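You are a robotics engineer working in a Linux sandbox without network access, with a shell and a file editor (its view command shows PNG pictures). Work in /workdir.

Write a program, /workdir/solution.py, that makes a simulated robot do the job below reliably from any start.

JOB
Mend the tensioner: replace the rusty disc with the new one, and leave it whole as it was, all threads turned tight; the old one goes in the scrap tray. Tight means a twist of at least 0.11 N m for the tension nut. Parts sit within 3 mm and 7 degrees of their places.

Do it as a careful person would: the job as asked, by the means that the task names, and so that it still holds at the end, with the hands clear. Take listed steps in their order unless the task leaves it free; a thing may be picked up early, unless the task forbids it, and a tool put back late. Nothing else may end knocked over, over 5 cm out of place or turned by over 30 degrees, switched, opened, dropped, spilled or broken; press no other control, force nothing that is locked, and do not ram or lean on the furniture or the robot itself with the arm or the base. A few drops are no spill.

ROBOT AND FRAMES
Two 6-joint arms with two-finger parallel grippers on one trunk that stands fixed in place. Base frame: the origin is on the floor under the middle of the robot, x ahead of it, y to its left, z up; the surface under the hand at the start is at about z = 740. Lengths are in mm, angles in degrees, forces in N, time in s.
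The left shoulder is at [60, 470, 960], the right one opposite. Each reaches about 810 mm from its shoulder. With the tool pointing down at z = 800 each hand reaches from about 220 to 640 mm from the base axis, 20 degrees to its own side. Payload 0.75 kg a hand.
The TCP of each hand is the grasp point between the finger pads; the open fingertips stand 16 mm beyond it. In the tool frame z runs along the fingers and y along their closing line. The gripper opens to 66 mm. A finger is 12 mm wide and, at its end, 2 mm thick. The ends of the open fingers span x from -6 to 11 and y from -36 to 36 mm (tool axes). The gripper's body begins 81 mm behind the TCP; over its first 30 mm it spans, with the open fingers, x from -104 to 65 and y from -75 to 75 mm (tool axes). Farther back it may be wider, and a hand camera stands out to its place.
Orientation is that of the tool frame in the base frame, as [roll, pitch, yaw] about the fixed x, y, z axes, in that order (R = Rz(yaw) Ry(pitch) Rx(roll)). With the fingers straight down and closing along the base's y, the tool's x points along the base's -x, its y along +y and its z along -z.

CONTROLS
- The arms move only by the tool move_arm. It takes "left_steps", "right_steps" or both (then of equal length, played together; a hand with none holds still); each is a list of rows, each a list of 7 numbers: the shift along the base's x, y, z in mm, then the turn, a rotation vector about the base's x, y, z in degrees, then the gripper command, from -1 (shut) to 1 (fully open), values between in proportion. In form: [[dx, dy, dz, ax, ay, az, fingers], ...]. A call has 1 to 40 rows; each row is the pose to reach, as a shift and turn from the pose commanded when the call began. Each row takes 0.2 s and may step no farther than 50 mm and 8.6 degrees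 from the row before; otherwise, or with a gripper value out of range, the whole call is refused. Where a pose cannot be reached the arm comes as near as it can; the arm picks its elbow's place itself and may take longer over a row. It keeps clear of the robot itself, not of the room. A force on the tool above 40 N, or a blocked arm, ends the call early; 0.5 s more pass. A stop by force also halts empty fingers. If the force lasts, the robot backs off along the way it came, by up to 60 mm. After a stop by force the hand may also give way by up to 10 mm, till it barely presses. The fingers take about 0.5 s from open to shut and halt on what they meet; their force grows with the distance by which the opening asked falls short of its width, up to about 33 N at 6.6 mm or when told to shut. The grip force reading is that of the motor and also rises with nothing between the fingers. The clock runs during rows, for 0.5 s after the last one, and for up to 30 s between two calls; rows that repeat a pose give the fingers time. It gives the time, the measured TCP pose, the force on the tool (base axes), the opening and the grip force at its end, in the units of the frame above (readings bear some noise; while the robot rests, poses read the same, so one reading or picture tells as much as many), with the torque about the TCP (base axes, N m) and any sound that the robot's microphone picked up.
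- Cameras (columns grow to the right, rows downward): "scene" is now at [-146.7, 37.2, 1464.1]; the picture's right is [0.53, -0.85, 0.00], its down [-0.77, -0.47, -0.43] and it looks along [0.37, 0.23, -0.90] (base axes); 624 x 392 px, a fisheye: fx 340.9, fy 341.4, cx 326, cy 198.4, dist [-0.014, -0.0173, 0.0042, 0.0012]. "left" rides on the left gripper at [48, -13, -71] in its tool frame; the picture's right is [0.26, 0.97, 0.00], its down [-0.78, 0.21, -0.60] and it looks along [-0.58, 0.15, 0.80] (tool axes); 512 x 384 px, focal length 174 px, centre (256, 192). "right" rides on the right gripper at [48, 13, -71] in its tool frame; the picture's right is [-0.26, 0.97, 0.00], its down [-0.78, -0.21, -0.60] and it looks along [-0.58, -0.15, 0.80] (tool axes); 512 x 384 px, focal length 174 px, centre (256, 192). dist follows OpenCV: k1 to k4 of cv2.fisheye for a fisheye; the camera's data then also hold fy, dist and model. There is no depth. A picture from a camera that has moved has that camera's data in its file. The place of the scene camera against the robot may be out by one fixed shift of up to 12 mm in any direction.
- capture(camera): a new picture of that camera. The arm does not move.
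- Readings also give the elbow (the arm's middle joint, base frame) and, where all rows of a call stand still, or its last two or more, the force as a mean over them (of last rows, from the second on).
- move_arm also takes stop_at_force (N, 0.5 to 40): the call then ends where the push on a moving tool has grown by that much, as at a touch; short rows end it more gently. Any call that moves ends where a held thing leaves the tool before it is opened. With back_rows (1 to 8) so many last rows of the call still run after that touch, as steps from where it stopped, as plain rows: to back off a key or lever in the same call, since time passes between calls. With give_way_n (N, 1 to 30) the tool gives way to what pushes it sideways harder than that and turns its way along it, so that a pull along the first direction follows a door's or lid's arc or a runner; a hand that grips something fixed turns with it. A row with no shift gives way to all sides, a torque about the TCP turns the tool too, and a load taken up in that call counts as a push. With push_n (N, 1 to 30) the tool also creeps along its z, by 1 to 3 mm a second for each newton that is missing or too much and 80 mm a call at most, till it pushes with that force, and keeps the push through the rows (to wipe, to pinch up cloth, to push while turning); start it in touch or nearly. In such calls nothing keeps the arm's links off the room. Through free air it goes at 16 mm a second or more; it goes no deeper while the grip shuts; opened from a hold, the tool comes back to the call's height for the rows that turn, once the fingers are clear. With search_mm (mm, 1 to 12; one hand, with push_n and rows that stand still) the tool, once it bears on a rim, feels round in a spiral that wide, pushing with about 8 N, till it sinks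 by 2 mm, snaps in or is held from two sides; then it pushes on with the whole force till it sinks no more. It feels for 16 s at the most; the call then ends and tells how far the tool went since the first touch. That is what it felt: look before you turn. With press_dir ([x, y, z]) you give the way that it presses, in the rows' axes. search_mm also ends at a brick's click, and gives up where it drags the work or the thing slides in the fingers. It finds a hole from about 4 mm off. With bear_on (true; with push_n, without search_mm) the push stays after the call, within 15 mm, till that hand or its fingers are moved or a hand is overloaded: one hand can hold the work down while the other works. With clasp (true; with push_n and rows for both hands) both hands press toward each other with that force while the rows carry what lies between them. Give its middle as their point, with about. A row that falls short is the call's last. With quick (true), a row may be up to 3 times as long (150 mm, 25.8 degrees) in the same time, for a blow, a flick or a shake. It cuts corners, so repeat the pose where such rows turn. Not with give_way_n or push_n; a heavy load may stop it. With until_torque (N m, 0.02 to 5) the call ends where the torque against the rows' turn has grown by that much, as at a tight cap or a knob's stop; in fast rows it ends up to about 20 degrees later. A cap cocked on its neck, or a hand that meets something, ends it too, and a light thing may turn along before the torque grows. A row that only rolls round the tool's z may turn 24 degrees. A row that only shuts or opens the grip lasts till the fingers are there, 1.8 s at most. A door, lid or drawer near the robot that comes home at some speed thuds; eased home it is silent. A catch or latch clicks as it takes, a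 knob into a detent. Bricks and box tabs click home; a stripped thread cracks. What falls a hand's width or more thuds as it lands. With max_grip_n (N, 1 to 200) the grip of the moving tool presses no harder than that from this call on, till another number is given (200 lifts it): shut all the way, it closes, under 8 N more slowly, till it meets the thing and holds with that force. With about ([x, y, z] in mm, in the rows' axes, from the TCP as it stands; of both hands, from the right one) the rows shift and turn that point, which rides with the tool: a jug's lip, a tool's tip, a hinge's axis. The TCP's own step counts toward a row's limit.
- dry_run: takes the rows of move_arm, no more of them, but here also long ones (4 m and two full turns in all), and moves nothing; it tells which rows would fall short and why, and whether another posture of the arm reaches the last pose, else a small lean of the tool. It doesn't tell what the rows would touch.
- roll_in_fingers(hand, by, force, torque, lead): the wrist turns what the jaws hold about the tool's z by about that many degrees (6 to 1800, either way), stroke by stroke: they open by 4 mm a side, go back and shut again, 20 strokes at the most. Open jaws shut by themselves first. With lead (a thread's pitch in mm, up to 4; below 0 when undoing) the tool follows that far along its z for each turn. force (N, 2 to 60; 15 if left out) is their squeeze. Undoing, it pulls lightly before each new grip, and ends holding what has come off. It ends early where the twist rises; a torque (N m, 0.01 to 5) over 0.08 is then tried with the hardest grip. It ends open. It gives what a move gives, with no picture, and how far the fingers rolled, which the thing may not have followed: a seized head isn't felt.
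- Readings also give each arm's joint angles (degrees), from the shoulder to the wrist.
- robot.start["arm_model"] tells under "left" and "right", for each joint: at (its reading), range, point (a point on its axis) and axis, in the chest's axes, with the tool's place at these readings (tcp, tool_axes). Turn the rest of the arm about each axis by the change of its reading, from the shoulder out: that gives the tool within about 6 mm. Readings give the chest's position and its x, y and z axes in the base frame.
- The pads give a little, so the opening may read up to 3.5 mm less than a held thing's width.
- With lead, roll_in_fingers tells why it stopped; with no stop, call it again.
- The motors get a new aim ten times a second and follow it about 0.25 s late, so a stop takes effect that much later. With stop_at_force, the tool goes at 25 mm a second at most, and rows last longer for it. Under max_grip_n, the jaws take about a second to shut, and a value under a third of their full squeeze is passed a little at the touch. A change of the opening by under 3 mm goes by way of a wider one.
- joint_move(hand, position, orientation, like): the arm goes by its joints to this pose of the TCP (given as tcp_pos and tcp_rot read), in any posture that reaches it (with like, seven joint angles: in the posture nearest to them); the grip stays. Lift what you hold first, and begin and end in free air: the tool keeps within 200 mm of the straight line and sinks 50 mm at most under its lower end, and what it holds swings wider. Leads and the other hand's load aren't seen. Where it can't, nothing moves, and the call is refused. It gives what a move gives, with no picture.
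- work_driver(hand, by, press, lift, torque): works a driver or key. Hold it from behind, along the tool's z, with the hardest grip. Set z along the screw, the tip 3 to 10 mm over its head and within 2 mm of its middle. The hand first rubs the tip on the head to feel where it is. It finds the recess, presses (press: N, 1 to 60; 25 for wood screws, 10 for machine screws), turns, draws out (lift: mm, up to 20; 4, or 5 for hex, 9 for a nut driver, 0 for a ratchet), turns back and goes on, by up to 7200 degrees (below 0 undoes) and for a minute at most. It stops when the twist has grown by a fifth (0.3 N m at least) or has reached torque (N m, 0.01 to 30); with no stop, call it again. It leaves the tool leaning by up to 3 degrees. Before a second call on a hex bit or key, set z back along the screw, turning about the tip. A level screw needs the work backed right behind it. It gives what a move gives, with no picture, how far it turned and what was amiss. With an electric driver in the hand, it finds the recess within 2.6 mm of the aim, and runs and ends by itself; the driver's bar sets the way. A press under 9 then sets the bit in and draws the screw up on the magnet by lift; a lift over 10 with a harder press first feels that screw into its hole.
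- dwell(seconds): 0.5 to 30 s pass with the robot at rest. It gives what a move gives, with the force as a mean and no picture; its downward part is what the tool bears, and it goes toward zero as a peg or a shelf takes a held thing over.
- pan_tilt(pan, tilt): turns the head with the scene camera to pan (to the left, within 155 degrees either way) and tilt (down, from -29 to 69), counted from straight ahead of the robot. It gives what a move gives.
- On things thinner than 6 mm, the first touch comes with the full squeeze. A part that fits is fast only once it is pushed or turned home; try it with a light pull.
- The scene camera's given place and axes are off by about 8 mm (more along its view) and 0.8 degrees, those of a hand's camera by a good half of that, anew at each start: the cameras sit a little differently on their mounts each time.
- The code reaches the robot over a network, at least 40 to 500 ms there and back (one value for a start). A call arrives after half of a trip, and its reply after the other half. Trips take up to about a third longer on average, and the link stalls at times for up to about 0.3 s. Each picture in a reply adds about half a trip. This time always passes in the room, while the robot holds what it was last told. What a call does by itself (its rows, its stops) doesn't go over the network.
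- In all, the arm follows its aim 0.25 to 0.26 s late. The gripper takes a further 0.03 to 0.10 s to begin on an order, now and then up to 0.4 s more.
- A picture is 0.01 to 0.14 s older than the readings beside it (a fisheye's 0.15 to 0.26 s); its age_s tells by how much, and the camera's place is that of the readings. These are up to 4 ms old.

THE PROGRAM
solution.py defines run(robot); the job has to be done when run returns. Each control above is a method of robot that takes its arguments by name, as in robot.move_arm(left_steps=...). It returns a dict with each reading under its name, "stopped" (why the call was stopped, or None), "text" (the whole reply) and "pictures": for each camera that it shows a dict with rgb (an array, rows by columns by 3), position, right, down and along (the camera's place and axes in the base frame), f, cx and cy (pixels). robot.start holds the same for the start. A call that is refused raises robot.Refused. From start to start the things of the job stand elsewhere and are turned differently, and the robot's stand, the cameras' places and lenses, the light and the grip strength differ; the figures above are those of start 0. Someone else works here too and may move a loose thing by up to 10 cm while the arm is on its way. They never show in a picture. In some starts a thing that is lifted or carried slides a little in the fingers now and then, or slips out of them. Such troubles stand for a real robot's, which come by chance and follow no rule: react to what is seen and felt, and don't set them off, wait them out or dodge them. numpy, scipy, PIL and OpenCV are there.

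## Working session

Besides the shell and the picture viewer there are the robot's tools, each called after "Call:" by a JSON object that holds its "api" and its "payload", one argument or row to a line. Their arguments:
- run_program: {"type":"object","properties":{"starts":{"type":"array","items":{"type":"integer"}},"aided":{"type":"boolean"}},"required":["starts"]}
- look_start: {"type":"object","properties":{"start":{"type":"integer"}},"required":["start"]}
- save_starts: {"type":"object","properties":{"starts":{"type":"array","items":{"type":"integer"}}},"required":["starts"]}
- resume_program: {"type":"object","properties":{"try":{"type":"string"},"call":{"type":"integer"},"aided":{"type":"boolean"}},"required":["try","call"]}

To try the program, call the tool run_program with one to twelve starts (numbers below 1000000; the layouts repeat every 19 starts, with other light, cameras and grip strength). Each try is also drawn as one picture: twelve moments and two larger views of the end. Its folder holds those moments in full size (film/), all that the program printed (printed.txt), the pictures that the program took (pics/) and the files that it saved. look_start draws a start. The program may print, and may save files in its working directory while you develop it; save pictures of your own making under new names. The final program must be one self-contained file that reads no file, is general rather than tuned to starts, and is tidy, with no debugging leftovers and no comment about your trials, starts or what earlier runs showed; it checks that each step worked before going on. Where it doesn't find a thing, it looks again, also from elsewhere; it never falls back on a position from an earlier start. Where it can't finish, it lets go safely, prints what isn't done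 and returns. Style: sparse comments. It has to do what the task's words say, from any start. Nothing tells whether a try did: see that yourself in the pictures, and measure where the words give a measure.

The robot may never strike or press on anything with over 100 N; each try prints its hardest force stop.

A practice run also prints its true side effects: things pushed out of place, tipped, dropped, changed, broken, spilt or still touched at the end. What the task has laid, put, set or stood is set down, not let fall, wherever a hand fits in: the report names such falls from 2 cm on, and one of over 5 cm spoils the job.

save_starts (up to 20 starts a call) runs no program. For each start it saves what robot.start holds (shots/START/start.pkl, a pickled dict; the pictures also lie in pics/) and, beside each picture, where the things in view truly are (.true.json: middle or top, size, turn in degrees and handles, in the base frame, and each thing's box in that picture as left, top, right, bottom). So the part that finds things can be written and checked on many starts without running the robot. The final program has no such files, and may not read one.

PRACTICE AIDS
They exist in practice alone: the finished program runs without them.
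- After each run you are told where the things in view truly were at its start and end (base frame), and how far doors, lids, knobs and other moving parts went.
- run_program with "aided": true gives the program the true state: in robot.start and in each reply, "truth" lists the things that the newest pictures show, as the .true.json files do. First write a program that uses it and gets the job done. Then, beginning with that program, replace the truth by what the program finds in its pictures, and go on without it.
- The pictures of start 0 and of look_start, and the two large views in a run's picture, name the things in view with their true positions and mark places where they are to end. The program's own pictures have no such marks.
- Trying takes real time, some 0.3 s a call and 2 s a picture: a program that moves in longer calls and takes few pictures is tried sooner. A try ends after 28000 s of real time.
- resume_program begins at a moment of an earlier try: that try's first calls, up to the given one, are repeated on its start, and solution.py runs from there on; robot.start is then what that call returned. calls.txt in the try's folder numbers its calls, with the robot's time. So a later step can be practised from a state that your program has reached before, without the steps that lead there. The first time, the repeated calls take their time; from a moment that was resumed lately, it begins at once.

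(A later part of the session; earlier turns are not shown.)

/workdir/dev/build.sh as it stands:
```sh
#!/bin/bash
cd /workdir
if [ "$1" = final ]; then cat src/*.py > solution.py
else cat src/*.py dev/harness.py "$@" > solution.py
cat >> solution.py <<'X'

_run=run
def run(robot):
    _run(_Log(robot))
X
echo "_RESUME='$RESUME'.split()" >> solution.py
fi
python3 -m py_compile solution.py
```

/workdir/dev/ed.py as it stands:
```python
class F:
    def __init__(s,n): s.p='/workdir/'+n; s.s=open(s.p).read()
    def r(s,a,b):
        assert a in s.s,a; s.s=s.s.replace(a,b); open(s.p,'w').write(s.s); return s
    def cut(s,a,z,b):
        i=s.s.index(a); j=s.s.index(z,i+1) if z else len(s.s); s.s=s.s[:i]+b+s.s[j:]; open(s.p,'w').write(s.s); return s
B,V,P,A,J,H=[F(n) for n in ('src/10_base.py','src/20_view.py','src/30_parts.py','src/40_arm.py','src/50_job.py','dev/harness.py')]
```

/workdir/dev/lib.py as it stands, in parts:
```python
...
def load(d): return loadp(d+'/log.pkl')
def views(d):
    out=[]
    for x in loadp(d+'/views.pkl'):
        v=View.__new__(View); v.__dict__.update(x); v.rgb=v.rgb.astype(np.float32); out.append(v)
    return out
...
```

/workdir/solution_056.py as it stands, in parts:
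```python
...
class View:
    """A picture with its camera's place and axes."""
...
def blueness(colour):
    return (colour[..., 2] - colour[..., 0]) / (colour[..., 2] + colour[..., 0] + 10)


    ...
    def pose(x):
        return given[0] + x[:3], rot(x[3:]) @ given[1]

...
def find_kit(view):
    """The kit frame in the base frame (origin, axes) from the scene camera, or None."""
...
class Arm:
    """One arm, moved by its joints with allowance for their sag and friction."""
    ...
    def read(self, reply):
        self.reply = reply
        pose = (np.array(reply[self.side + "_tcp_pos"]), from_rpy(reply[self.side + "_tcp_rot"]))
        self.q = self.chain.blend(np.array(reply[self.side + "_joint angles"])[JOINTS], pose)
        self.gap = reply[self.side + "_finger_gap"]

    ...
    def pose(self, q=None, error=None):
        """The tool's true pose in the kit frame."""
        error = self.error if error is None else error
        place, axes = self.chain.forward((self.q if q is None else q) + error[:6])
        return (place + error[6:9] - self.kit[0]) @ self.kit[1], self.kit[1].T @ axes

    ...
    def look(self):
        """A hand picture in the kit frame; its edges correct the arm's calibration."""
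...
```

View /tmp/m.png

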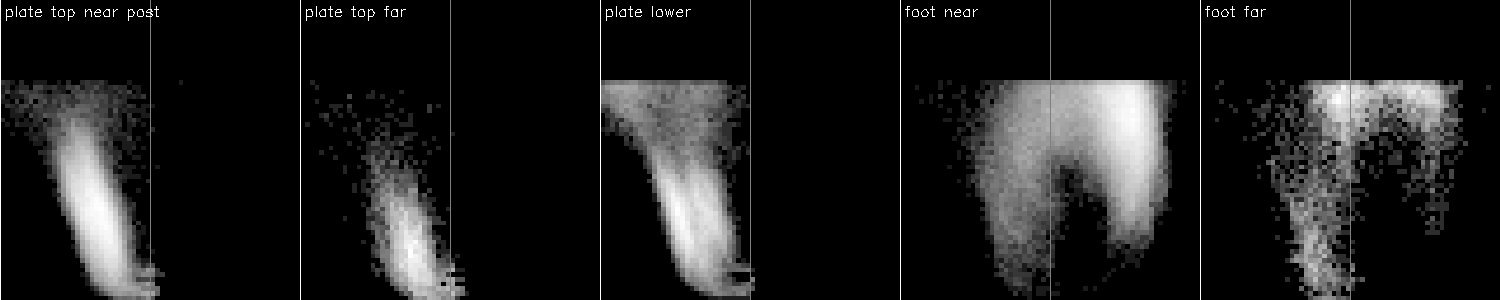

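```bash
cd /workdir && python3 - <<'E'
exec(open('dev/ed.py').read())
V.r('''    valid = ((blueness(outer) > blueness(inner) + 0.07) & (outer[..., 2] > 40)
             & (inner[..., 0] > outer[..., 0] + 20) & (inner[..., 1] > 70))
''','''    cream = (inner[..., 1] > 70) & (blueness(inner) < (inner[..., 1] - 170) / 4000)
    valid = (cream & (blueness(outer) > blueness(inner) + 0.07) & (outer[..., 2] > 40)
             & (inner[..., 0] > outer[..., 0] + 20))
''')
E
cat src/*.py > /tmp/new.py; cp solution_056.py /tmp/old.py
cat > dev/relook.py <<'E'
import sys,pickle,glob,numpy as np,importlib.util
from multiprocessing import Pool
name=sys.argv[1]
spec=importlib.util.spec_from_file_location('s',f'/tmp/{name}.py'); S=importlib.util.module_from_spec(spec); sys.modules['s']=S; spec.loader.exec_module(S)
S.cv2.setNumThreads(1)
def items(p):
    f=open(p,'rb')
    while 1:
        try: yield pickle.load(f)
        except EOFError: return
def one(run):
    V={d['n']:(d['block'],d['truth']['tensioner block'],d['tool'][0]) for d in items(run+'/views.pkl')}
    L=items(run+'/log.pkl')
    class R:
        start=next(L)[2]
        def capture(s,camera): return R.o
    arms={s:S.Arm(R(),s) for s in ('left','right')}; out=[]; last=None
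    mt=S.Arm.match
    for n,(c,k,o) in enumerate(L,1):
        R.o=o
        if c=='capture' and k['camera']=='scene':
            for a in arms.values(): a.kit=S.find_kit(S.View(o['pictures']['scene']))
        elif c=='capture':
            a=arms[k['camera']]
            if n not in V: a.look(); continue
            b,t,tool=V[n]; t=np.full(2,np.nan) if t is None else t[0][:2]
            if a.looked_from is None and last is not None: a.error[9:]=last.error[9:]
            if np.hypot(*(t-a.error[9:11]))>11 and np.hypot(*(t-b[:2]))<3: a.error[9:11]=t
            p=a.pose()[0]; v=a.look(); last=a
            if v is None: print('no view',run,n); continue
            out.append((n,*(a.error[9:11]-t),*(a.pose()[0]-p),*(a.pose()[0]-tool),v.shows_plate,np.hypot(*(tool[:2]-b[:2]))))
        elif c in('move_arm','joint_move'):
            for s,a in arms.items():
                if s+'_steps' in k or k.get('hand')==s: a.read(o)
    return run,np.array(out)
if __name__=='__main__':
    runs=[r for p in ('057','026','030','039','043','045','055') for r in sorted(glob.glob(f'runs/{p}_*')) if r!='runs/030_start218']
    with Pool(2) as p: pickle.dump(dict(p.map(one,runs,1)),open(f'/tmp/relook_{name}.pkl','wb'))
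E
cat > dev/relook_sum.py <<'E'
import sys,pickle,numpy as np
np.set_printoptions(precision=2,suppress=True,linewidth=200)
for name in sys.argv[1:]:
    D=pickle.load(open(f'/tmp/relook_{name}.pkl','rb')); A=np.vstack([a[2:] for a in D.values()]); near=A[:,10]<15; e=np.hypot(A[:,1],A[:,2])
    print('==',name,len(A),'block err near',np.nanpercentile(e[near],[50,90,99,100]),'far',np.nanpercentile(e[~near],[50,90,99,100]),'no plate near',(A[near,9]==0).sum(),'|dz|',np.percentile(abs(A[:,5]),[50,90,99,99.8,100]))
    for r,a in D.items():
        a=a[2:]; e=np.hypot(a[:,1],a[:,2]); m=(e>2.8)|(abs(a[:,5])>3.5)|((a[:,10]<15)&(a[:,9]==0))
        if m.any(): print('  ',r[5:],' '.join(f'{x[0]:.0f}:e{y:.0f},z{x[5]:.0f}'+('P' if x[10]<15 else '')+('!' if x[10]<15 and not x[9] else '') for x,y in zip(a[m],e[m]))[:170])
E
export OMP_NUM_THREADS=1; time python3 dev/relook.py new; python3 dev/relook_sum.py new
```

```text
== new 3288 block err near [ 0.7   1.32  2.09 16.96] far [0.77 1.42 2.45 3.23] no plate near 4 |dz| [0.14 0.79 1.91 4.13 8.87]
   057_start623 279:e3,z-1
   026_start102 147:e2,z5 208:e3,z0
   026_start109 136:e0,z6
   030_start212 115:e1,z7
   039_start431 126:e2,z4
   039_start453 188:e3,z1
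   043_start572 130:e0,z4
   043_start573 136:e1,z9 157:e1,z-4 253:e3,z-0
   043_start584 121:e2,z5
   043_start587 147:e0,z4
   055_start608 16:e2,z-1P! 146:e1,z4
   055_start610 329:e3,z0P! 331:e3,z1P!
   055_start614 106:e3,z-3 111:e3,z-0
   055_start617 288:e17,z0P!
real	2m28.638s
user	4m34.770s
sys	0m11.616s
```

```bash
cd /workdir && export OMP_NUM_THREADS=1; python3 dev/relook.py old; python3 dev/relook_sum.py old
```

```text
== old 3288 block err near [ 0.7   1.31  2.07 17.01] far [0.77 1.44 4.68 8.88] no plate near 4 |dz| [0.14 0.77 1.9  4.48 8.73]
   057_start623 129:e7,z8 147:e8,z-1 153:e8,z0 156:e9,z-0 158:e7,z-6P 164:e7,z-0P 174:e6,z0P 185:e5,z-0P 279:e3,z-1
   026_start102 147:e2,z5 208:e3,z0
   026_start103 137:e6,z1 175:e4,z-1 180:e3,z0
   026_start109 136:e0,z6
   026_start110 120:e9,z3 128:e9,z-0 131:e8,z0
   030_start212 115:e1,z7
   039_start339 154:e9,z-1
   039_start340 260:e3,z0
   039_start431 126:e2,z4 136:e7,z1 141:e7,z0
   043_start572 130:e0,z4
   043_start573 136:e1,z9 157:e1,z-4
   043_start574 97:e4,z0 102:e5,z-0
   043_start578 13:e6,z-0
   043_start584 121:e2,z5
   043_start585 88:e5,z-1
   043_start587 147:e0,z4
   055_start608 16:e2,z-1P! 146:e1,z4
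   055_start610 329:e3,z0P! 331:e3,z1P!
   055_start617 288:e17,z0P!
```

```bash
cd /workdir && for x in "043_start573 120 160" "030_start212 100 135" "026_start109 120 156"; do set -- $x; echo $1; awk -v a=$2 -v b=$3 '{n=substr($1,2)+0} n>=a&&n<=b' runs/$1/dbg.txt | grep -E '\] (look|== see|== in_hand|>>)' | sed -E 's/ +/ /g; s/\(array.*//; s/([0-9])\.[0-9]{6,}/\1/; s/gap [0-9.]+//; s/block.*//' | cut -c1-130; done
```

```text
043_start573
[125 229s] look right 127/38 tcp [ -0.47 1.62 874.04] shift [-0.47 0.05 -0.08] tilt [0.63 0.6 ]  
[125 229s] == in_hand rusty disc [ 3.28 0.08 12.21] off 1.8 err [-0.4 -0.8 1.8] tilt 1/0 0.81
[125 229s] >> scrap rusty disc
[127 233s] look right 87/6 tcp [ 4.59 -134.42 864.73] shift [0.75 0.43 0.82] tilt [0.2 0.02]  
[127 233s] == in_hand rusty disc [ 3.28 0.08 12.21] off 1.8 err [-0.8 0.4 1.5] tilt 2/1 0.00
[127 233s] >> set_down rusty disc
[132 242s] look right 33/0.0 tcp [ 5.38 -134.55 805.52] shift [ 0.61 -0.73 0.51] tilt [0.56 0.28]  
[132 242s] == see rusty disc True err [-0.1 0.9 0.1] tilt 0/0 0.84
[132 242s] >> pick new disc
[136 252s] look left 204/41 tcp [-12.2 134.87 958.73] shift [18.09 4.51 8.73] tilt [-5.42 -2.36]  
[136 252s] == see new disc True err [-0.6 0. 1.9] tilt 0/0 0.82
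[139 259s] look left 75/0.0 tcp [-46.1 157.79 798.19] shift [-1.02 -1.41 -1.43] tilt [-0.15 0.04]  
[139 259s] == see new disc True err [-0.5 0.4 2.4] tilt 0/0 0.97
[141 261s] look left 56/0.0 tcp [-44.56 159.02 767.41] shift [-1.11 -0.4 -0.72] tilt [0.32 0.01]  
[141 261s] == see new disc True err [-0.6 0.2 0.6] tilt 0/0 0.74
[144 264s] look left 80/0.0 tcp [-42.7 158.5 791.36] shift [ 0.02 0.39 -0.16] tilt [ 0.36 -0.08]  
[144 264s] == in_hand new disc [ 2.66 0.1 13.5 ] off 1.2 err [-1.3 0.5 0.8] tilt 1/0 0.69
[144 264s] >> park new disc
[146 268s] look left 90/5 tcp [-88.97 85.14 842.42] shift [1.42 0.63 0.71] tilt [ 0.21 -0.33]  
[146 268s] == in_hand new disc [ 2.6 0.02 13.54] off 1.0 err [-1.2 0.3 0.9] tilt 1/1 0.72
[146 268s] >> set_down new disc
[151 277s] look left 64/0 tcp [-97.77 97.07 799.13] shift [-0.08 -0.07 -0.27] tilt [ 0.09 -0.24]  
[151 277s] == see new disc True err [-1.3 0.8 1.8] tilt 0/0 0.79
[151 277s] >> pick new disc
[157 296s] look right 65/2 tcp [-100.26 100.29 795.51] shift [-1.05 -1.3 -3.7 ] tilt [2.34 6.38]  
[157 296s] == see new disc False 
[159 299s] look right 139/30 tcp [-99.93 100.24 898.57] shift [-0.86 0.71 0.88] tilt [3.07 8.25]  
[159 299s] == see tension spring True err [1.4 0.1 0.1] tilt 0/0 0.81
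[159 299s] == see new disc True err [ 0. 1.5 -0.6] tilt 0/0 0.90
[159 299s] >> pick new disc
030_start212
[104 205s] look right 129/37 tcp [ -1.9 -2.93 868.95] shift [0.02 0.02 0.07] tilt [-0.34 -0.41]  
[104 205s] == in_hand rusty disc [ 2.22 -0.17 11.48] off 1.7 err [-0.1 -0.9 1.5] tilt 2/0 0.78
[104 205s] >> scrap rusty disc
[106 210s] look right 77/5 tcp [ 3.76 -134.38 861.54] shift [0.51 1.04 1.14] tilt [ 0.06 -0.01]  
[106 210s] == in_hand rusty disc [ 2.22 -0.17 11.48] off 1.7 err [-0.7 -1. 1.1] tilt 2/0 0.00
[106 210s] >> set_down rusty disc
[111 219s] look right 37/0.0 tcp [ 2.65 -135.58 801.83] shift [ 0.6 -1.24 -0.26] tilt [-0.21 -0.29]  
[111 219s] == see rusty disc True err [ 0.1 -0.1 0. ] tilt 0/0 0.81
[111 219s] >> pick new disc
[115 229s] look left 230/62 tcp [-28.65 126.71 958.67] shift [ 1.45 -3.47 6.87] tilt [-5.2 -1.78]  
[115 229s] == see new disc True err [-0.7 -0.2 -0. ] tilt 0/0 0.90
[118 238s] look left 83/0.0 tcp [-43.2 157.27 797.89] shift [-0.14 -1.71 -1.57] tilt [ 0. -0.02]  
[118 238s] == see new disc True err [-0.3 -0.1 0.1] tilt 0/0 0.96
[121 241s] look left 66/0.0 tcp [-43.58 158.9 765.87] shift [-0.78 -0.14 -0.61] tilt [ 0.27 -0.02]  
[121 241s] == see new disc True err [-0.6 -0.2 -0.5] tilt 0/0 0.81
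[124 245s] look left 89/0.0 tcp [-42.51 159.15 790.5 ] shift [ 0.08 0.49 -0.17] tilt [ 0.17 -0.08]  
[124 245s] == in_hand new disc [ 3.12 0.15 12.96] off 0.6 err [-1.4 -0.4 -0.5] tilt 1/0 0.80
[124 245s] >> park new disc
[126 250s] look left 91/6 tcp [-89.4 84.64 838.58] shift [1. 0.68 0.82] tilt [ 0.06 -0.17]  
[126 250s] == in_hand new disc [ 3.12 0.15 12.96] off 0.6 err [-0.8 0.4 -0.4] tilt 1/0 0.00
[126 250s] >> set_down new disc
[131 258s] look left 70/0 tcp [-97.22 96.63 799.67] shift [ 0.19 -0.36 -0.06] tilt [0.2 0.08]  
[131 258s] == see new disc True err [-1. 0.7 0. ] tilt 0/0 0.97
[131 258s] >> pick new disc
026_start109
[125 232s] look right 123/37 tcp [ -4.57 -3.73 871.18] shift [0.12 0.05 0.02] tilt [-0.19 -0.83]  
[125 232s] == in_hand rusty disc [ 3.32 -0.41 13.96] off 1.8 err [-0.2 -0.9 0.3] tilt 3/0 0.82
[125 232s] >> scrap rusty disc
[127 236s] look right 104/5 tcp [ 1.91 -134.59 859.81] shift [-1.09 0.41 0.27] tilt [-0.15 -0.27]  
[127 236s] == in_hand rusty disc [ 3.32 -0.41 13.96] off 1.8 err [-0.2 -0.3 0.9] tilt 2/1 0.00
[127 236s] >> set_down rusty disc
[132 245s] look right 41/0.0 tcp [ 1.98 -133.97 801.72] shift [ 0.11 -0.4 -0.06] tilt [ 0.14 -0. ]  
[132 245s] == see rusty disc True err [ 2.7 1.2 -4.2] tilt 0/0 0.63
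[132 245s] >> pick new disc
[136 256s] look left 177/32 tcp [-23.47 142.71 959.79] shift [ 6.25 11.07 6.36] tilt [-1.86 -0.45]  
[139 263s] look left 32/0 tcp [ 52.34 104.12 796.45] shift [-0.5 -1.53 -1.95] tilt [ 0.06 -0.11]  
[139 263s] == see new disc True err [-0.2 -0.1 1.5] tilt 0/0 0.80
[143 268s] look left 28/0.0 tcp [ 51.03 102.76 766.15] shift [ 0.18 0.11 -0.77] tilt [-0.14 0.08]  
[143 268s] == see new disc True err [0.2 0.3 1. ] tilt 0/0 0.86
[146 271s] look left 23/0 tcp [ 51.5 102.95 790.24] shift [0.03 0. 0.06] tilt [ 0.02 -0.01]  
[146 271s] == in_hand new disc [ 2.93 0.09 12.22] off 1.2 err [0.4 0. 1. ] tilt 1/0 0.92
[146 271s] >> park new disc
[148 276s] look left 117/7 tcp [-91.8 86.72 832.01] shift [-0.78 0.41 0.87] tilt [-0.3 0.54]  
[148 276s] == in_hand new disc [ 2.93 0.09 12.22] off 1.2 err [-0.3 0.4 0.8] tilt 2/0 0.00
[148 276s] >> set_down new disc
[153 285s] look left 107/8 tcp [-97.72 98.06 798.84] shift [-0.41 -0.11 -0.19] tilt [ 0.19 -0.17]  
[153 285s] == see new disc True err [-1.3 1.2 1.9] tilt 0/0 0.80
[153 285s] >> pick new disc
```

```bash
cd /workdir && dev/build.sh
```

```text
(no output)
```

Call:
{"api": "run_program", "payload": {
  "starts": [623,718,737,705,710,711,712,720,709,704,714,716],
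  "aided": true
}}

```text
start 623: the program ran to its end; ended at 549 s after 318 calls; force stops 0; side effects: none; picture: runs/058_start623/film.png
truly, at the start (base frame, mm): disc middle [413.0, 147.0, 752.0], turned -38.0 degrees; spring cup middle [340.0, 40.0, 814.0], turned -90.0 degrees; tension spring middle [340.0, 40.0, 826.0], turned -90.0 degrees; tension nut middle [340.0, 40.0, 843.0], turned -90.0 degrees; rusty disc middle [340.0, 40.0, 803.0], turned -90.0 degrees; scrap top [340.0, -95.0, 752.0], turned -90.0 degrees; scrap tray middle [340.0, -95.0, 759.0], turned -90.0 degrees; tensioner block middle [340.0, 40.0, 795.0], turned -90.0 degrees; service board middle [310.0, 40.0, 744.0], turned -90.0 degrees; tensioner leaflet middle [630.0, -35.0, 873.0], turned -90.0 degrees; embroidery hoop middle [504.0, 239.0, 744.0], turned -20.0 degrees; lint roller middle [460.0, 460.0, 766.0], turned -85.0 degrees
truly, at the end (base frame, mm): disc middle [341.0, 40.0, 803.0], turned -89.0 degrees; spring cup middle [340.0, 40.0, 814.0], turned -90.0 degrees; tension nut middle [340.0, 40.0, 843.0], turned -142.0 degrees; rusty disc middle [342.0, -96.0, 757.0], turned -97.0 degrees; scrap top [339.0, -96.0, 752.0], turned -90.0 degrees; lint roller middle [460.0, 460.0, 766.0], turned -85.0 degrees; sponge middle [550.0, 410.0, 756.0]; embroidery hoop middle [504.0, 239.0, 744.0], turned -20.0 degrees; linen square middle [593.0, -473.0, 753.0], its own corners [[459.0, -340.0, 753.0], [467.0, -597.0, 759.0], [710.0, -598.0, 753.0], [704.0, -342.0, 759.0]], 100% lying open; wool pressing mat middle [590.0, -470.0, 746.0], turned -90.0 degrees; scrap tray middle [339.0, -96.0, 759.0], turned -90.0 degrees; folded fabric middle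 [670.0, 490.0, 748.0], turned -87.0 degrees; tensioner block middle [340.0, 40.0, 795.0], turned -90.0 degrees
The tensioner is mended, its nut tight at 0.20 N m, the rusty disc in the tray.

start 718: the program ran to its end; ended at 572 s after 331 calls; force stops 0; side effects: none; picture: runs/058_start718/film.png
truly, at the start (base frame, mm): disc middle [413.0, 147.0, 752.0], turned -38.0 degrees; spring cup middle [340.0, 40.0, 814.0], turned -90.0 degrees; tension nut middle [340.0, 40.0, 843.0], turned -90.0 degrees; rusty disc middle [340.0, 40.0, 803.0], turned -90.0 degrees; scrap top [340.0, -95.0, 752.0], turned -90.0 degrees; scrap tray middle [340.0, -95.0, 759.0], turned -90.0 degrees; tensioner block middle [340.0, 40.0, 795.0], turned -90.0 degrees; service board middle [310.0, 40.0, 744.0], turned -90.0 degrees; embroidery hoop middle [504.0, 239.0, 744.0], turned -20.0 degrees; lint roller middle [460.0, 460.0, 766.0], turned -85.0 degrees; tensioner leaflet middle [630.0, -35.0, 873.0], turned -90.0 degrees
truly, at the end (base frame, mm): disc middle [342.0, 40.0, 803.0], turned -90.0 degrees; spring cup middle [342.0, 40.0, 814.0], turned -124.0 degrees; tension nut middle [341.0, 41.0, 843.0], turned -131.0 degrees; rusty disc middle [341.0, -95.0, 757.0], turned -97.0 degrees; scrap top [340.0, -95.0, 752.0], turned -90.0 degrees; lint roller middle [460.0, 460.0, 766.0], turned -85.0 degrees; sponge middle [550.0, 410.0, 756.0]; embroidery hoop middle [504.0, 239.0, 744.0], turned -20.0 degrees; linen square middle [593.0, -473.0, 753.0], its own corners [[459.0, -340.0, 753.0], [467.0, -597.0, 759.0], [710.0, -598.0, 753.0], [704.0, -342.0, 759.0]], 100% lying open; wool pressing mat middle [590.0, -470.0, 746.0], turned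 -90.0 degrees; scrap tray middle [340.0, -95.0, 759.0], turned -90.0 degrees; folded fabric middle [670.0, 490.0, 748.0], turned -87.0 degrees; tensioner block middle [341.0, 41.0, 795.0], turned -91.0 degrees
The tensioner is mended, its nut tight at 0.19 N m, the rusty disc in the tray.

start 737: the program ran to its end; ended at 743 s after 379 calls; force stops 0; side effects: none; picture: runs/058_start737/film.png
truly, at the start (base frame, mm): disc middle [413.0, 147.0, 752.0], turned -38.0 degrees; spring cup middle [340.0, 40.0, 814.0], turned -90.0 degrees; tension nut middle [340.0, 40.0, 843.0], turned -90.0 degrees; rusty disc middle [340.0, 40.0, 803.0], turned -90.0 degrees; scrap top [340.0, -95.0, 752.0], turned -90.0 degrees; scrap tray middle [340.0, -95.0, 759.0], turned -90.0 degrees; tensioner block middle [340.0, 40.0, 795.0], turned -90.0 degrees; service board middle [310.0, 40.0, 744.0], turned -90.0 degrees; tensioner leaflet middle [630.0, -35.0, 873.0], turned -90.0 degrees; embroidery hoop middle [504.0, 239.0, 744.0], turned -20.0 degrees; lint roller middle [460.0, 460.0, 766.0], turned -85.0 degrees
truly, at the end (base frame, mm): disc middle [340.0, 41.0, 803.0], turned -90.0 degrees; spring cup middle [340.0, 42.0, 814.0], turned -92.0 degrees; tension spring middle [340.0, 41.0, 826.0], turned -88.0 degrees; tension nut middle [340.0, 41.0, 843.0], turned -138.0 degrees; rusty disc middle [339.0, -94.0, 757.0], turned -98.0 degrees; scrap top [340.0, -96.0, 752.0], turned -90.0 degrees; lint roller middle [460.0, 460.0, 766.0], turned -85.0 degrees; sponge middle [550.0, 410.0, 756.0]; embroidery hoop middle [504.0, 239.0, 744.0], turned -20.0 degrees; linen square middle [593.0, -473.0, 753.0], its own corners [[459.0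, -340.0, 753.0], [467.0, -597.0, 759.0], [710.0, -598.0, 753.0], [704.0, -342.0, 759.0]], 100% lying open; wool pressing mat middle [590.0, -470.0, 746.0], turned -90.0 degrees; scrap tray middle [340.0, -96.0, 759.0], turned -90.0 degrees; folded fabric middle [670.0, 490.0, 748.0], turned -87.0 degrees; tensioner block middle [340.0, 41.0, 795.0], turned -89.0 degrees
The tensioner is mended, its nut tight at 0.21 N m, the rusty disc in the tray.

start 705: the program ran to its end; ended at 607 s after 337 calls; force stops 0; side effects: none; picture: runs/058_start705/film.png
truly, at the start (base frame, mm): disc middle [419.0, 26.0, 750.0], turned -169.0 degrees; spring cup middle [340.0, -60.0, 814.0], turned -90.0 degrees; tension spring middle [340.0, -60.0, 826.0], turned -90.0 degrees; tension nut middle [340.0, -60.0, 843.0], turned -90.0 degrees; rusty disc middle [340.0, -60.0, 803.0], turned -90.0 degrees; scrap top [340.0, -195.0, 752.0], turned -90.0 degrees; tensioner block middle [340.0, -60.0, 795.0], turned -90.0 degrees; embroidery hoop middle [504.0, 139.0, 744.0], turned -20.0 degrees; scrap tray middle [340.0, -195.0, 759.0], turned -90.0 degrees; service board middle [310.0, -60.0, 744.0], turned -90.0 degrees; lint roller middle [460.0, 360.0, 766.0], turned -85.0 degrees; tensioner leaflet middle [630.0, -135.0, 873.0], turned -90.0 degrees; sponge middle [550.0, 310.0, 756.0]; embroidery hoop middle [673.0, 152.0, 744.0], turned 40.0 degrees
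truly, at the end (base frame, mm): disc middle [340.0, -63.0, 803.0], turned 144.0 degrees; spring cup middle [340.0, -63.0, 814.0], turned -92.0 degrees; tension spring middle [340.0, -63.0, 826.0], turned -83.0 degrees; tension nut middle [339.0, -63.0, 843.0], turned 168.0 degrees; rusty disc middle [340.0, -196.0, 757.0], turned -81.0 degrees; scrap top [343.0, -196.0, 752.0], turned -90.0 degrees; lint roller middle [460.0, 360.0, 766.0], turned -85.0 degrees; scrap tray middle [343.0, -196.0, 759.0], turned -90.0 degrees; sponge middle [550.0, 310.0, 756.0]; linen square middle [593.0, -573.0, 753.0], its own corners [[459.0, -440.0, 753.0], [467.0, -697.0, 759.0], [710.0, -698.0, 753.0], [704.0, -442.0, 759.0]], 100% lying open; wool pressing mat middle [590.0, -570.0, 746.0], turned -90.0 degrees; embroidery hoop middle [504.0, 139.0, 744.0], turned -20.0 degrees; tensioner block middle [339.0, -63.0, 795.0], turned -91.0 degrees; tensioner leaflet middle [630.0, -135.0, 873.0], turned -90.0 degrees; service board middle [310.0, -60.0, 744.0], turned -90.0 degrees; folded fabric middle [670.0, 390.0, 748.0], turned -87.0 degrees
The tensioner is mended, its nut tight at 0.19 N m, the rusty disc in the tray.

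start 710: the program ran to its end; ended at 613 s after 323 calls; force stops 0; side effects: none; picture: runs/058_start710/film.png
truly, at the start (base frame, mm): disc middle [470.0, 47.0, 750.0], turned -163.0 degrees; spring cup middle [390.0, -10.0, 814.0], turned -90.0 degrees; tension spring middle [390.0, -10.0, 826.0], turned -90.0 degrees; tension nut middle [390.0, -10.0, 843.0], turned -90.0 degrees; rusty disc middle [390.0, -10.0, 803.0], turned -90.0 degrees; scrap top [390.0, -145.0, 752.0], turned -90.0 degrees; tensioner block middle [390.0, -10.0, 795.0], turned -90.0 degrees; service board middle [360.0, -10.0, 744.0], turned -90.0 degrees; embroidery hoop middle [554.0, 189.0, 744.0], turned -20.0 degrees; scrap tray middle [390.0, -145.0, 759.0], turned -90.0 degrees; lint roller middle [510.0, 410.0, 766.0], turned -85.0 degrees; tensioner leaflet middle [680.0, -85.0, 873.0], turned -90.0 degrees; sponge middle [600.0, 360.0, 756.0]
truly, at the end (base frame, mm): disc middle [387.0, -14.0, 803.0], turned 120.0 degrees; spring cup middle [387.0, -14.0, 814.0], turned -91.0 degrees; tension spring middle [387.0, -15.0, 826.0], turned -75.0 degrees; tension nut middle [387.0, -14.0, 843.0], turned -85.0 degrees; rusty disc middle [390.0, -144.0, 757.0], turned -99.0 degrees; scrap top [390.0, -144.0, 752.0], turned -90.0 degrees; lint roller middle [510.0, 410.0, 766.0], turned -85.0 degrees; scrap tray middle [390.0, -144.0, 759.0], turned -90.0 degrees; sponge middle [600.0, 360.0, 756.0]; embroidery hoop middle [554.0, 189.0, 744.0], turned -20.0 degrees; linen square middle [643.0, -523.0, 753.0], its own corners [[509.0, -390.0, 753.0], [517.0, -647.0, 759.0], [760.0, -648.0, 753.0], [754.0, -392.0, 759.0]], 100% lying open;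 wool pressing mat middle [640.0, -520.0, 746.0], turned -90.0 degrees
The tensioner is mended, its nut tight at 0.19 N m, the rusty disc in the tray.

start 711: the program ran to its end; ended at 678 s after 342 calls; force stops 0; side effects: none; picture: runs/058_start711/film.png
truly, at the start (base frame, mm): disc middle [407.0, 135.0, 751.0], turned 40.0 degrees; spring cup middle [340.0, -60.0, 814.0], turned -90.0 degrees; tension spring middle [340.0, -60.0, 826.0], turned -90.0 degrees; tension nut middle [340.0, -60.0, 843.0], turned -90.0 degrees; rusty disc middle [340.0, -60.0, 803.0], turned -90.0 degrees; scrap top [340.0, -195.0, 752.0], turned -90.0 degrees; tensioner block middle [340.0, -60.0, 795.0], turned -90.0 degrees; service board middle [310.0, -60.0, 744.0], turned -90.0 degrees; embroidery hoop middle [504.0, 139.0, 744.0], turned -20.0 degrees; scrap tray middle [340.0, -195.0, 759.0], turned -90.0 degrees; lint roller middle [460.0, 360.0, 766.0], turned -85.0 degrees; tensioner leaflet middle [630.0, -135.0, 873.0], turned -90.0 degrees; sponge middle [550.0, 310.0, 756.0]; embroidery hoop middle [673.0, 153.0, 744.0], turned 40.0 degrees
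truly, at the end (base frame, mm): disc middle [341.0, -62.0, 803.0], turned 53.0 degrees; tension spring middle [340.0, -63.0, 826.0], turned -153.0 degrees; tension nut middle [340.0, -62.0, 843.0], turned -134.0 degrees; rusty disc middle [339.0, -195.0, 757.0], turned -101.0 degrees; scrap top [340.0, -194.0, 752.0], turned -90.0 degrees; lint roller middle [460.0, 360.0, 766.0], turned -85.0 degrees; scrap tray middle [340.0, -194.0, 759.0], turned -90.0 degrees; sponge middle [550.0, 310.0, 756.0]; linen square middle [593.0, -573.0, 753.0], its own corners [[459.0, -440.0, 753.0], [467.0, -697.0, 759.0], [710.0, -698.0, 753.0], [704.0, -442.0, 759.0]], 100% lying open; wool pressing mat middle [590.0, -570.0, 746.0], turned -90.0 degrees; embroidery hoop middle [504.0, 139.0, 744.0], turned -20.0 degrees; tensioner block middle [340.0, -62.0, 795.0], turned -91.0 degrees; folded fabric middle [670.0, 390.0, 748.0], turned -87.0 degrees; service board middle [310.0, -60.0, 744.0], turned -90.0 degrees; tensioner leaflet middle [630.0, -135.0, 873.0], turned -90.0 degrees
The tensioner is mended, its nut tight at 0.19 N m, the rusty disc in the tray.

start 712: the program ran to its end; ended at 782 s after 389 calls; force stops 0; side effects: none; picture: runs/058_start712/film.png
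truly, at the start (base frame, mm): disc middle [345.0, 97.0, 753.0], turned 2.0 degrees; spring cup middle [440.0, -10.0, 814.0], turned -90.0 degrees; tension nut middle [440.0, -10.0, 843.0], turned -90.0 degrees; rusty disc middle [440.0, -10.0, 803.0], turned -90.0 degrees; scrap top [440.0, -145.0, 752.0], turned -90.0 degrees; tensioner block middle [440.0, -10.0, 795.0], turned -90.0 degrees; service board middle [410.0, -10.0, 744.0], turned -90.0 degrees; scrap tray middle [440.0, -145.0, 759.0], turned -90.0 degrees; embroidery hoop middle [604.0, 189.0, 744.0], turned -20.0 degrees; lint roller middle [560.0, 410.0, 766.0], turned -85.0 degrees
truly, at the end (base frame, mm): disc middle [424.0, -30.0, 803.0], turned -40.0 degrees; spring cup middle [425.0, -30.0, 814.0], turned -93.0 degrees; tension spring middle [425.0, -30.0, 826.0], turned -94.0 degrees; tension nut middle [424.0, -30.0, 843.0], turned -56.0 degrees; rusty disc middle [440.0, -144.0, 757.0], turned -89.0 degrees; scrap top [440.0, -145.0, 752.0], turned -90.0 degrees; lint roller middle [560.0, 410.0, 766.0], turned -85.0 degrees; scrap tray middle [440.0, -145.0, 759.0], turned -90.0 degrees; sponge middle [650.0, 360.0, 756.0]; embroidery hoop middle [604.0, 189.0, 744.0], turned -20.0 degrees
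The tensioner is mended, its nut tight at 0.17 N m, the rusty disc in the tray.

start 720: the program ran to its end; ended at 667 s after 354 calls; force stops 0; side effects: none; picture: runs/058_start720/film.png
truly, at the start (base frame, mm): disc middle [484.0, 123.0, 753.0], turned 60.0 degrees; spring cup middle [490.0, -60.0, 814.0], turned -90.0 degrees; tension nut middle [490.0, -60.0, 843.0], turned -90.0 degrees; rusty disc middle [490.0, -60.0, 803.0], turned -90.0 degrees; scrap top [490.0, -195.0, 752.0], turned -90.0 degrees; tensioner block middle [490.0, -60.0, 795.0], turned -90.0 degrees; service board middle [460.0, -60.0, 744.0], turned -90.0 degrees; scrap tray middle [490.0, -195.0, 759.0], turned -90.0 degrees; embroidery hoop middle [654.0, 138.0, 744.0], turned -20.0 degrees; lint roller middle [610.0, 360.0, 766.0], turned -85.0 degrees
truly, at the end (base frame, mm): disc middle [470.0, -82.0, 803.0], turned 34.0 degrees; spring cup middle [469.0, -82.0, 814.0], turned -89.0 degrees; tension spring middle [469.0, -83.0, 826.0], turned -89.0 degrees; tension nut middle [469.0, -82.0, 843.0], turned 171.0 degrees; rusty disc middle [490.0, -195.0, 757.0], turned -81.0 degrees; scrap top [490.0, -195.0, 752.0], turned -90.0 degrees; scrap tray middle [490.0, -195.0, 759.0], turned -90.0 degrees; lint roller middle [610.0, 360.0, 766.0], turned -85.0 degrees; tensioner block middle [469.0, -82.0, 795.0], turned -90.0 degrees
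The tensioner is mended, its nut tight at 0.20 N m, the rusty disc in the tray.

start 709: the program ran to its end; ended at 550 s after 313 calls; force stops 0; side effects: none; picture: runs/058_start709/film.png
truly, at the start (base frame, mm): disc middle [396.0, 165.0, 753.0], turned -171.0 degrees; tension nut middle [490.0, 90.0, 843.0], turned -90.0 degrees; scrap top [490.0, -45.0, 752.0], turned -90.0 degrees; scrap tray middle [490.0, -45.0, 759.0], turned -90.0 degrees; tensioner block middle [490.0, 90.0, 795.0], turned -90.0 degrees; service board middle [460.0, 90.0, 744.0], turned -90.0 degrees; embroidery hoop middle [654.0, 289.0, 744.0], turned -20.0 degrees; lint roller middle [610.0, 510.0, 766.0], turned -85.0 degrees
truly, at the end (base frame, mm): disc middle [489.0, 92.0, 803.0], turned -126.0 degrees; spring cup middle [489.0, 92.0, 814.0], turned -92.0 degrees; tension nut middle [489.0, 93.0, 843.0], turned -171.0 degrees; rusty disc middle [489.0, -42.0, 757.0], turned -105.0 degrees; scrap top [490.0, -45.0, 752.0], turned -90.0 degrees; lint roller middle [610.0, 510.0, 766.0], turned -85.0 degrees; tensioner block middle [489.0, 93.0, 795.0], turned -94.0 degrees; service board middle [460.0, 90.0, 744.0], turned -90.0 degrees; embroidery hoop middle [654.0, 289.0, 744.0], turned -20.0 degrees
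The tensioner is mended, its nut tight at 0.23 N m, the rusty disc in the tray.

start 704: the program ran to its end; ended at 674 s after 346 calls; force stops 0; side effects: none; picture: runs/058_start704/film.png
truly, at the start (base frame, mm): disc middle [212.0, -50.0, 753.0], turned 152.0 degrees; spring cup middle [290.0, -110.0, 814.0], turned -90.0 degrees; tension nut middle [290.0, -110.0, 843.0], turned -90.0 degrees; rusty disc middle [290.0, -110.0, 803.0], turned -90.0 degrees; scrap top [290.0, -245.0, 752.0], turned -90.0 degrees; tensioner block middle [290.0, -110.0, 795.0], turned -90.0 degrees; service board middle [260.0, -110.0, 744.0], turned -90.0 degrees; embroidery hoop middle [454.0, 89.0, 744.0], turned -20.0 degrees; scrap tray middle [290.0, -245.0, 759.0], turned -90.0 degrees; tensioner leaflet middle [580.0, -185.0, 873.0], turned -90.0 degrees; lint roller middle [410.0, 310.0, 766.0], turned -85.0 degrees; sponge middle [500.0, 260.0, 756.0]; embroidery hoop middle [623.0, 102.0, 744.0], turned 40.0 degrees; linen square middle [543.0, -623.0, 753.0], its own corners [[409.0, -490.0, 753.0], [417.0, -747.0, 759.0], [660.0, -748.0, 753.0], [654.0, -492.0, 759.0]], 100% lying open; wool pressing mat middle [540.0, -620.0, 746.0], turned -90.0 degrees
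truly, at the end (base frame, mm): disc middle [289.0, -112.0, 803.0], turned 31.0 degrees; spring cup middle [288.0, -113.0, 814.0], turned -131.0 degrees; tension nut middle [288.0, -112.0, 843.0], turned -120.0 degrees; rusty disc middle [291.0, -246.0, 757.0], turned -103.0 degrees; scrap top [290.0, -245.0, 752.0], turned -90.0 degrees; lint roller middle [410.0, 310.0, 766.0], turned -85.0 degrees; scrap tray middle [290.0, -245.0, 759.0], turned -90.0 degrees; sponge middle [500.0, 260.0, 756.0]; tensioner leaflet middle [580.0, -185.0, 873.0], turned -90.0 degrees; tensioner block middle [288.0, -112.0, 795.0], turned -90.0 degrees; service board middle [260.0, -110.0, 744.0], turned -90.0 degrees; folded fabric middle [620.0, 340.0, 748.0], turned -87.0 degrees; linen square middle [543.0, -623.0, 753.0], its own corners [[409.0, -490.0, 753.0], [417.0, -747.0, 759.0], [660.0, -748.0, 753.0], [654.0, -492.0, 759.0]], 100% lying open; wool pressing mat middle [540.0, -620.0, 746.0], turned -90.0 degrees; embroidery hoop middle [454.0, 89.0, 744.0], turned -20.0 degrees
The tensioner is mended, its nut tight at 0.18 N m, the rusty disc in the tray.

start 714: the program ran to its end; ended at 555 s after 311 calls; force stops 0; side effects: none; picture: runs/058_start714/film.png
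truly, at the start (base frame, mm): disc middle [410.0, 77.0, 753.0], turned 30.0 degrees; tension nut middle [490.0, 90.0, 843.0], turned -90.0 degrees; scrap top [494.0, 274.0, 752.0], turned -173.0 degrees; tensioner block middle [490.0, 90.0, 795.0], turned -90.0 degrees; service board middle [460.0, 90.0, 744.0], turned -90.0 degrees; scrap tray middle [494.0, 274.0, 759.0], turned -173.0 degrees
truly, at the end (base frame, mm): disc middle [491.0, 89.0, 803.0], turned 26.0 degrees; spring cup middle [491.0, 89.0, 814.0], turned -91.0 degrees; tension nut middle [490.0, 90.0, 843.0], turned -147.0 degrees; rusty disc middle [495.0, 273.0, 757.0], turned -73.0 degrees; scrap top [495.0, 273.0, 752.0], turned -173.0 degrees; scrap tray middle [495.0, 273.0, 759.0], turned -173.0 degrees; lint roller middle [610.0, 510.0, 766.0], turned -85.0 degrees; tensioner block middle [490.0, 90.0, 795.0], turned -91.0 degrees; service board middle [461.0, 89.0, 744.0], turned -90.0 degrees; embroidery hoop middle [654.0, 288.0, 744.0], turned -20.0 degrees
The tensioner is mended, its nut tight at 0.17 N m, the rusty disc in the tray.

start 716: the program ran to its end; ended at 747 s after 393 calls; force stops 0; side effects: none; picture: runs/058_start716/film.png
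truly, at the start (base frame, mm): disc middle [361.0, -54.0, 753.0], turned -164.0 degrees; spring cup middle [440.0, -60.0, 814.0], turned -90.0 degrees; tension spring middle [440.0, -60.0, 826.0], turned -90.0 degrees; tension nut middle [440.0, -60.0, 843.0], turned -90.0 degrees; rusty disc middle [440.0, -60.0, 803.0], turned -90.0 degrees; scrap top [463.0, 100.0, 752.0], turned 127.0 degrees; tensioner block middle [440.0, -60.0, 795.0], turned -90.0 degrees; service board middle [410.0, -60.0, 744.0], turned -90.0 degrees; scrap tray middle [463.0, 100.0, 759.0], turned 127.0 degrees; tensioner leaflet middle [730.0, -135.0, 873.0], turned -90.0 degrees
truly, at the end (base frame, mm): spring cup middle [441.0, -58.0, 814.0], turned -90.0 degrees; tension nut middle [440.0, -58.0, 843.0], turned -120.0 degrees; rusty disc middle [464.0, 99.0, 757.0], turned -61.0 degrees; scrap top [464.0, 100.0, 752.0], turned 127.0 degrees; lint roller middle [560.0, 360.0, 766.0], turned -85.0 degrees; scrap tray middle [464.0, 100.0, 759.0], turned 127.0 degrees; sponge middle [650.0, 310.0, 756.0]; tensioner block middle [440.0, -58.0, 795.0], turned -89.0 degrees; service board middle [411.0, -60.0, 744.0], turned -90.0 degrees
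The tensioner is mended, its nut tight at 0.21 N m, the rusty disc in the tray.
```

```bash
cd /workdir && dev/build.sh final && wc -l solution.py && python3 -c "import ast;ast.parse(open('solution.py').read());print('ok')" && grep -n -i -E "truth|open\(|pickle|imwrite|save|debug|log\(" solution.py | head -20; grep -c "#" solution.py; awk 'length>120' solution.py | wc -l
```

```text
1541 solution.py
ok
150:    old, new = (cv2.getRectSubPix(np.log(view.rgb.mean(-1) + 25), (2 * size + 1,) * 2, tuple(pixel.round()))
279:    tint = np.log(cv2.blur(colour, (3, 3)) + 10) @ [-1, 0.75, 0.25]
17
0
```

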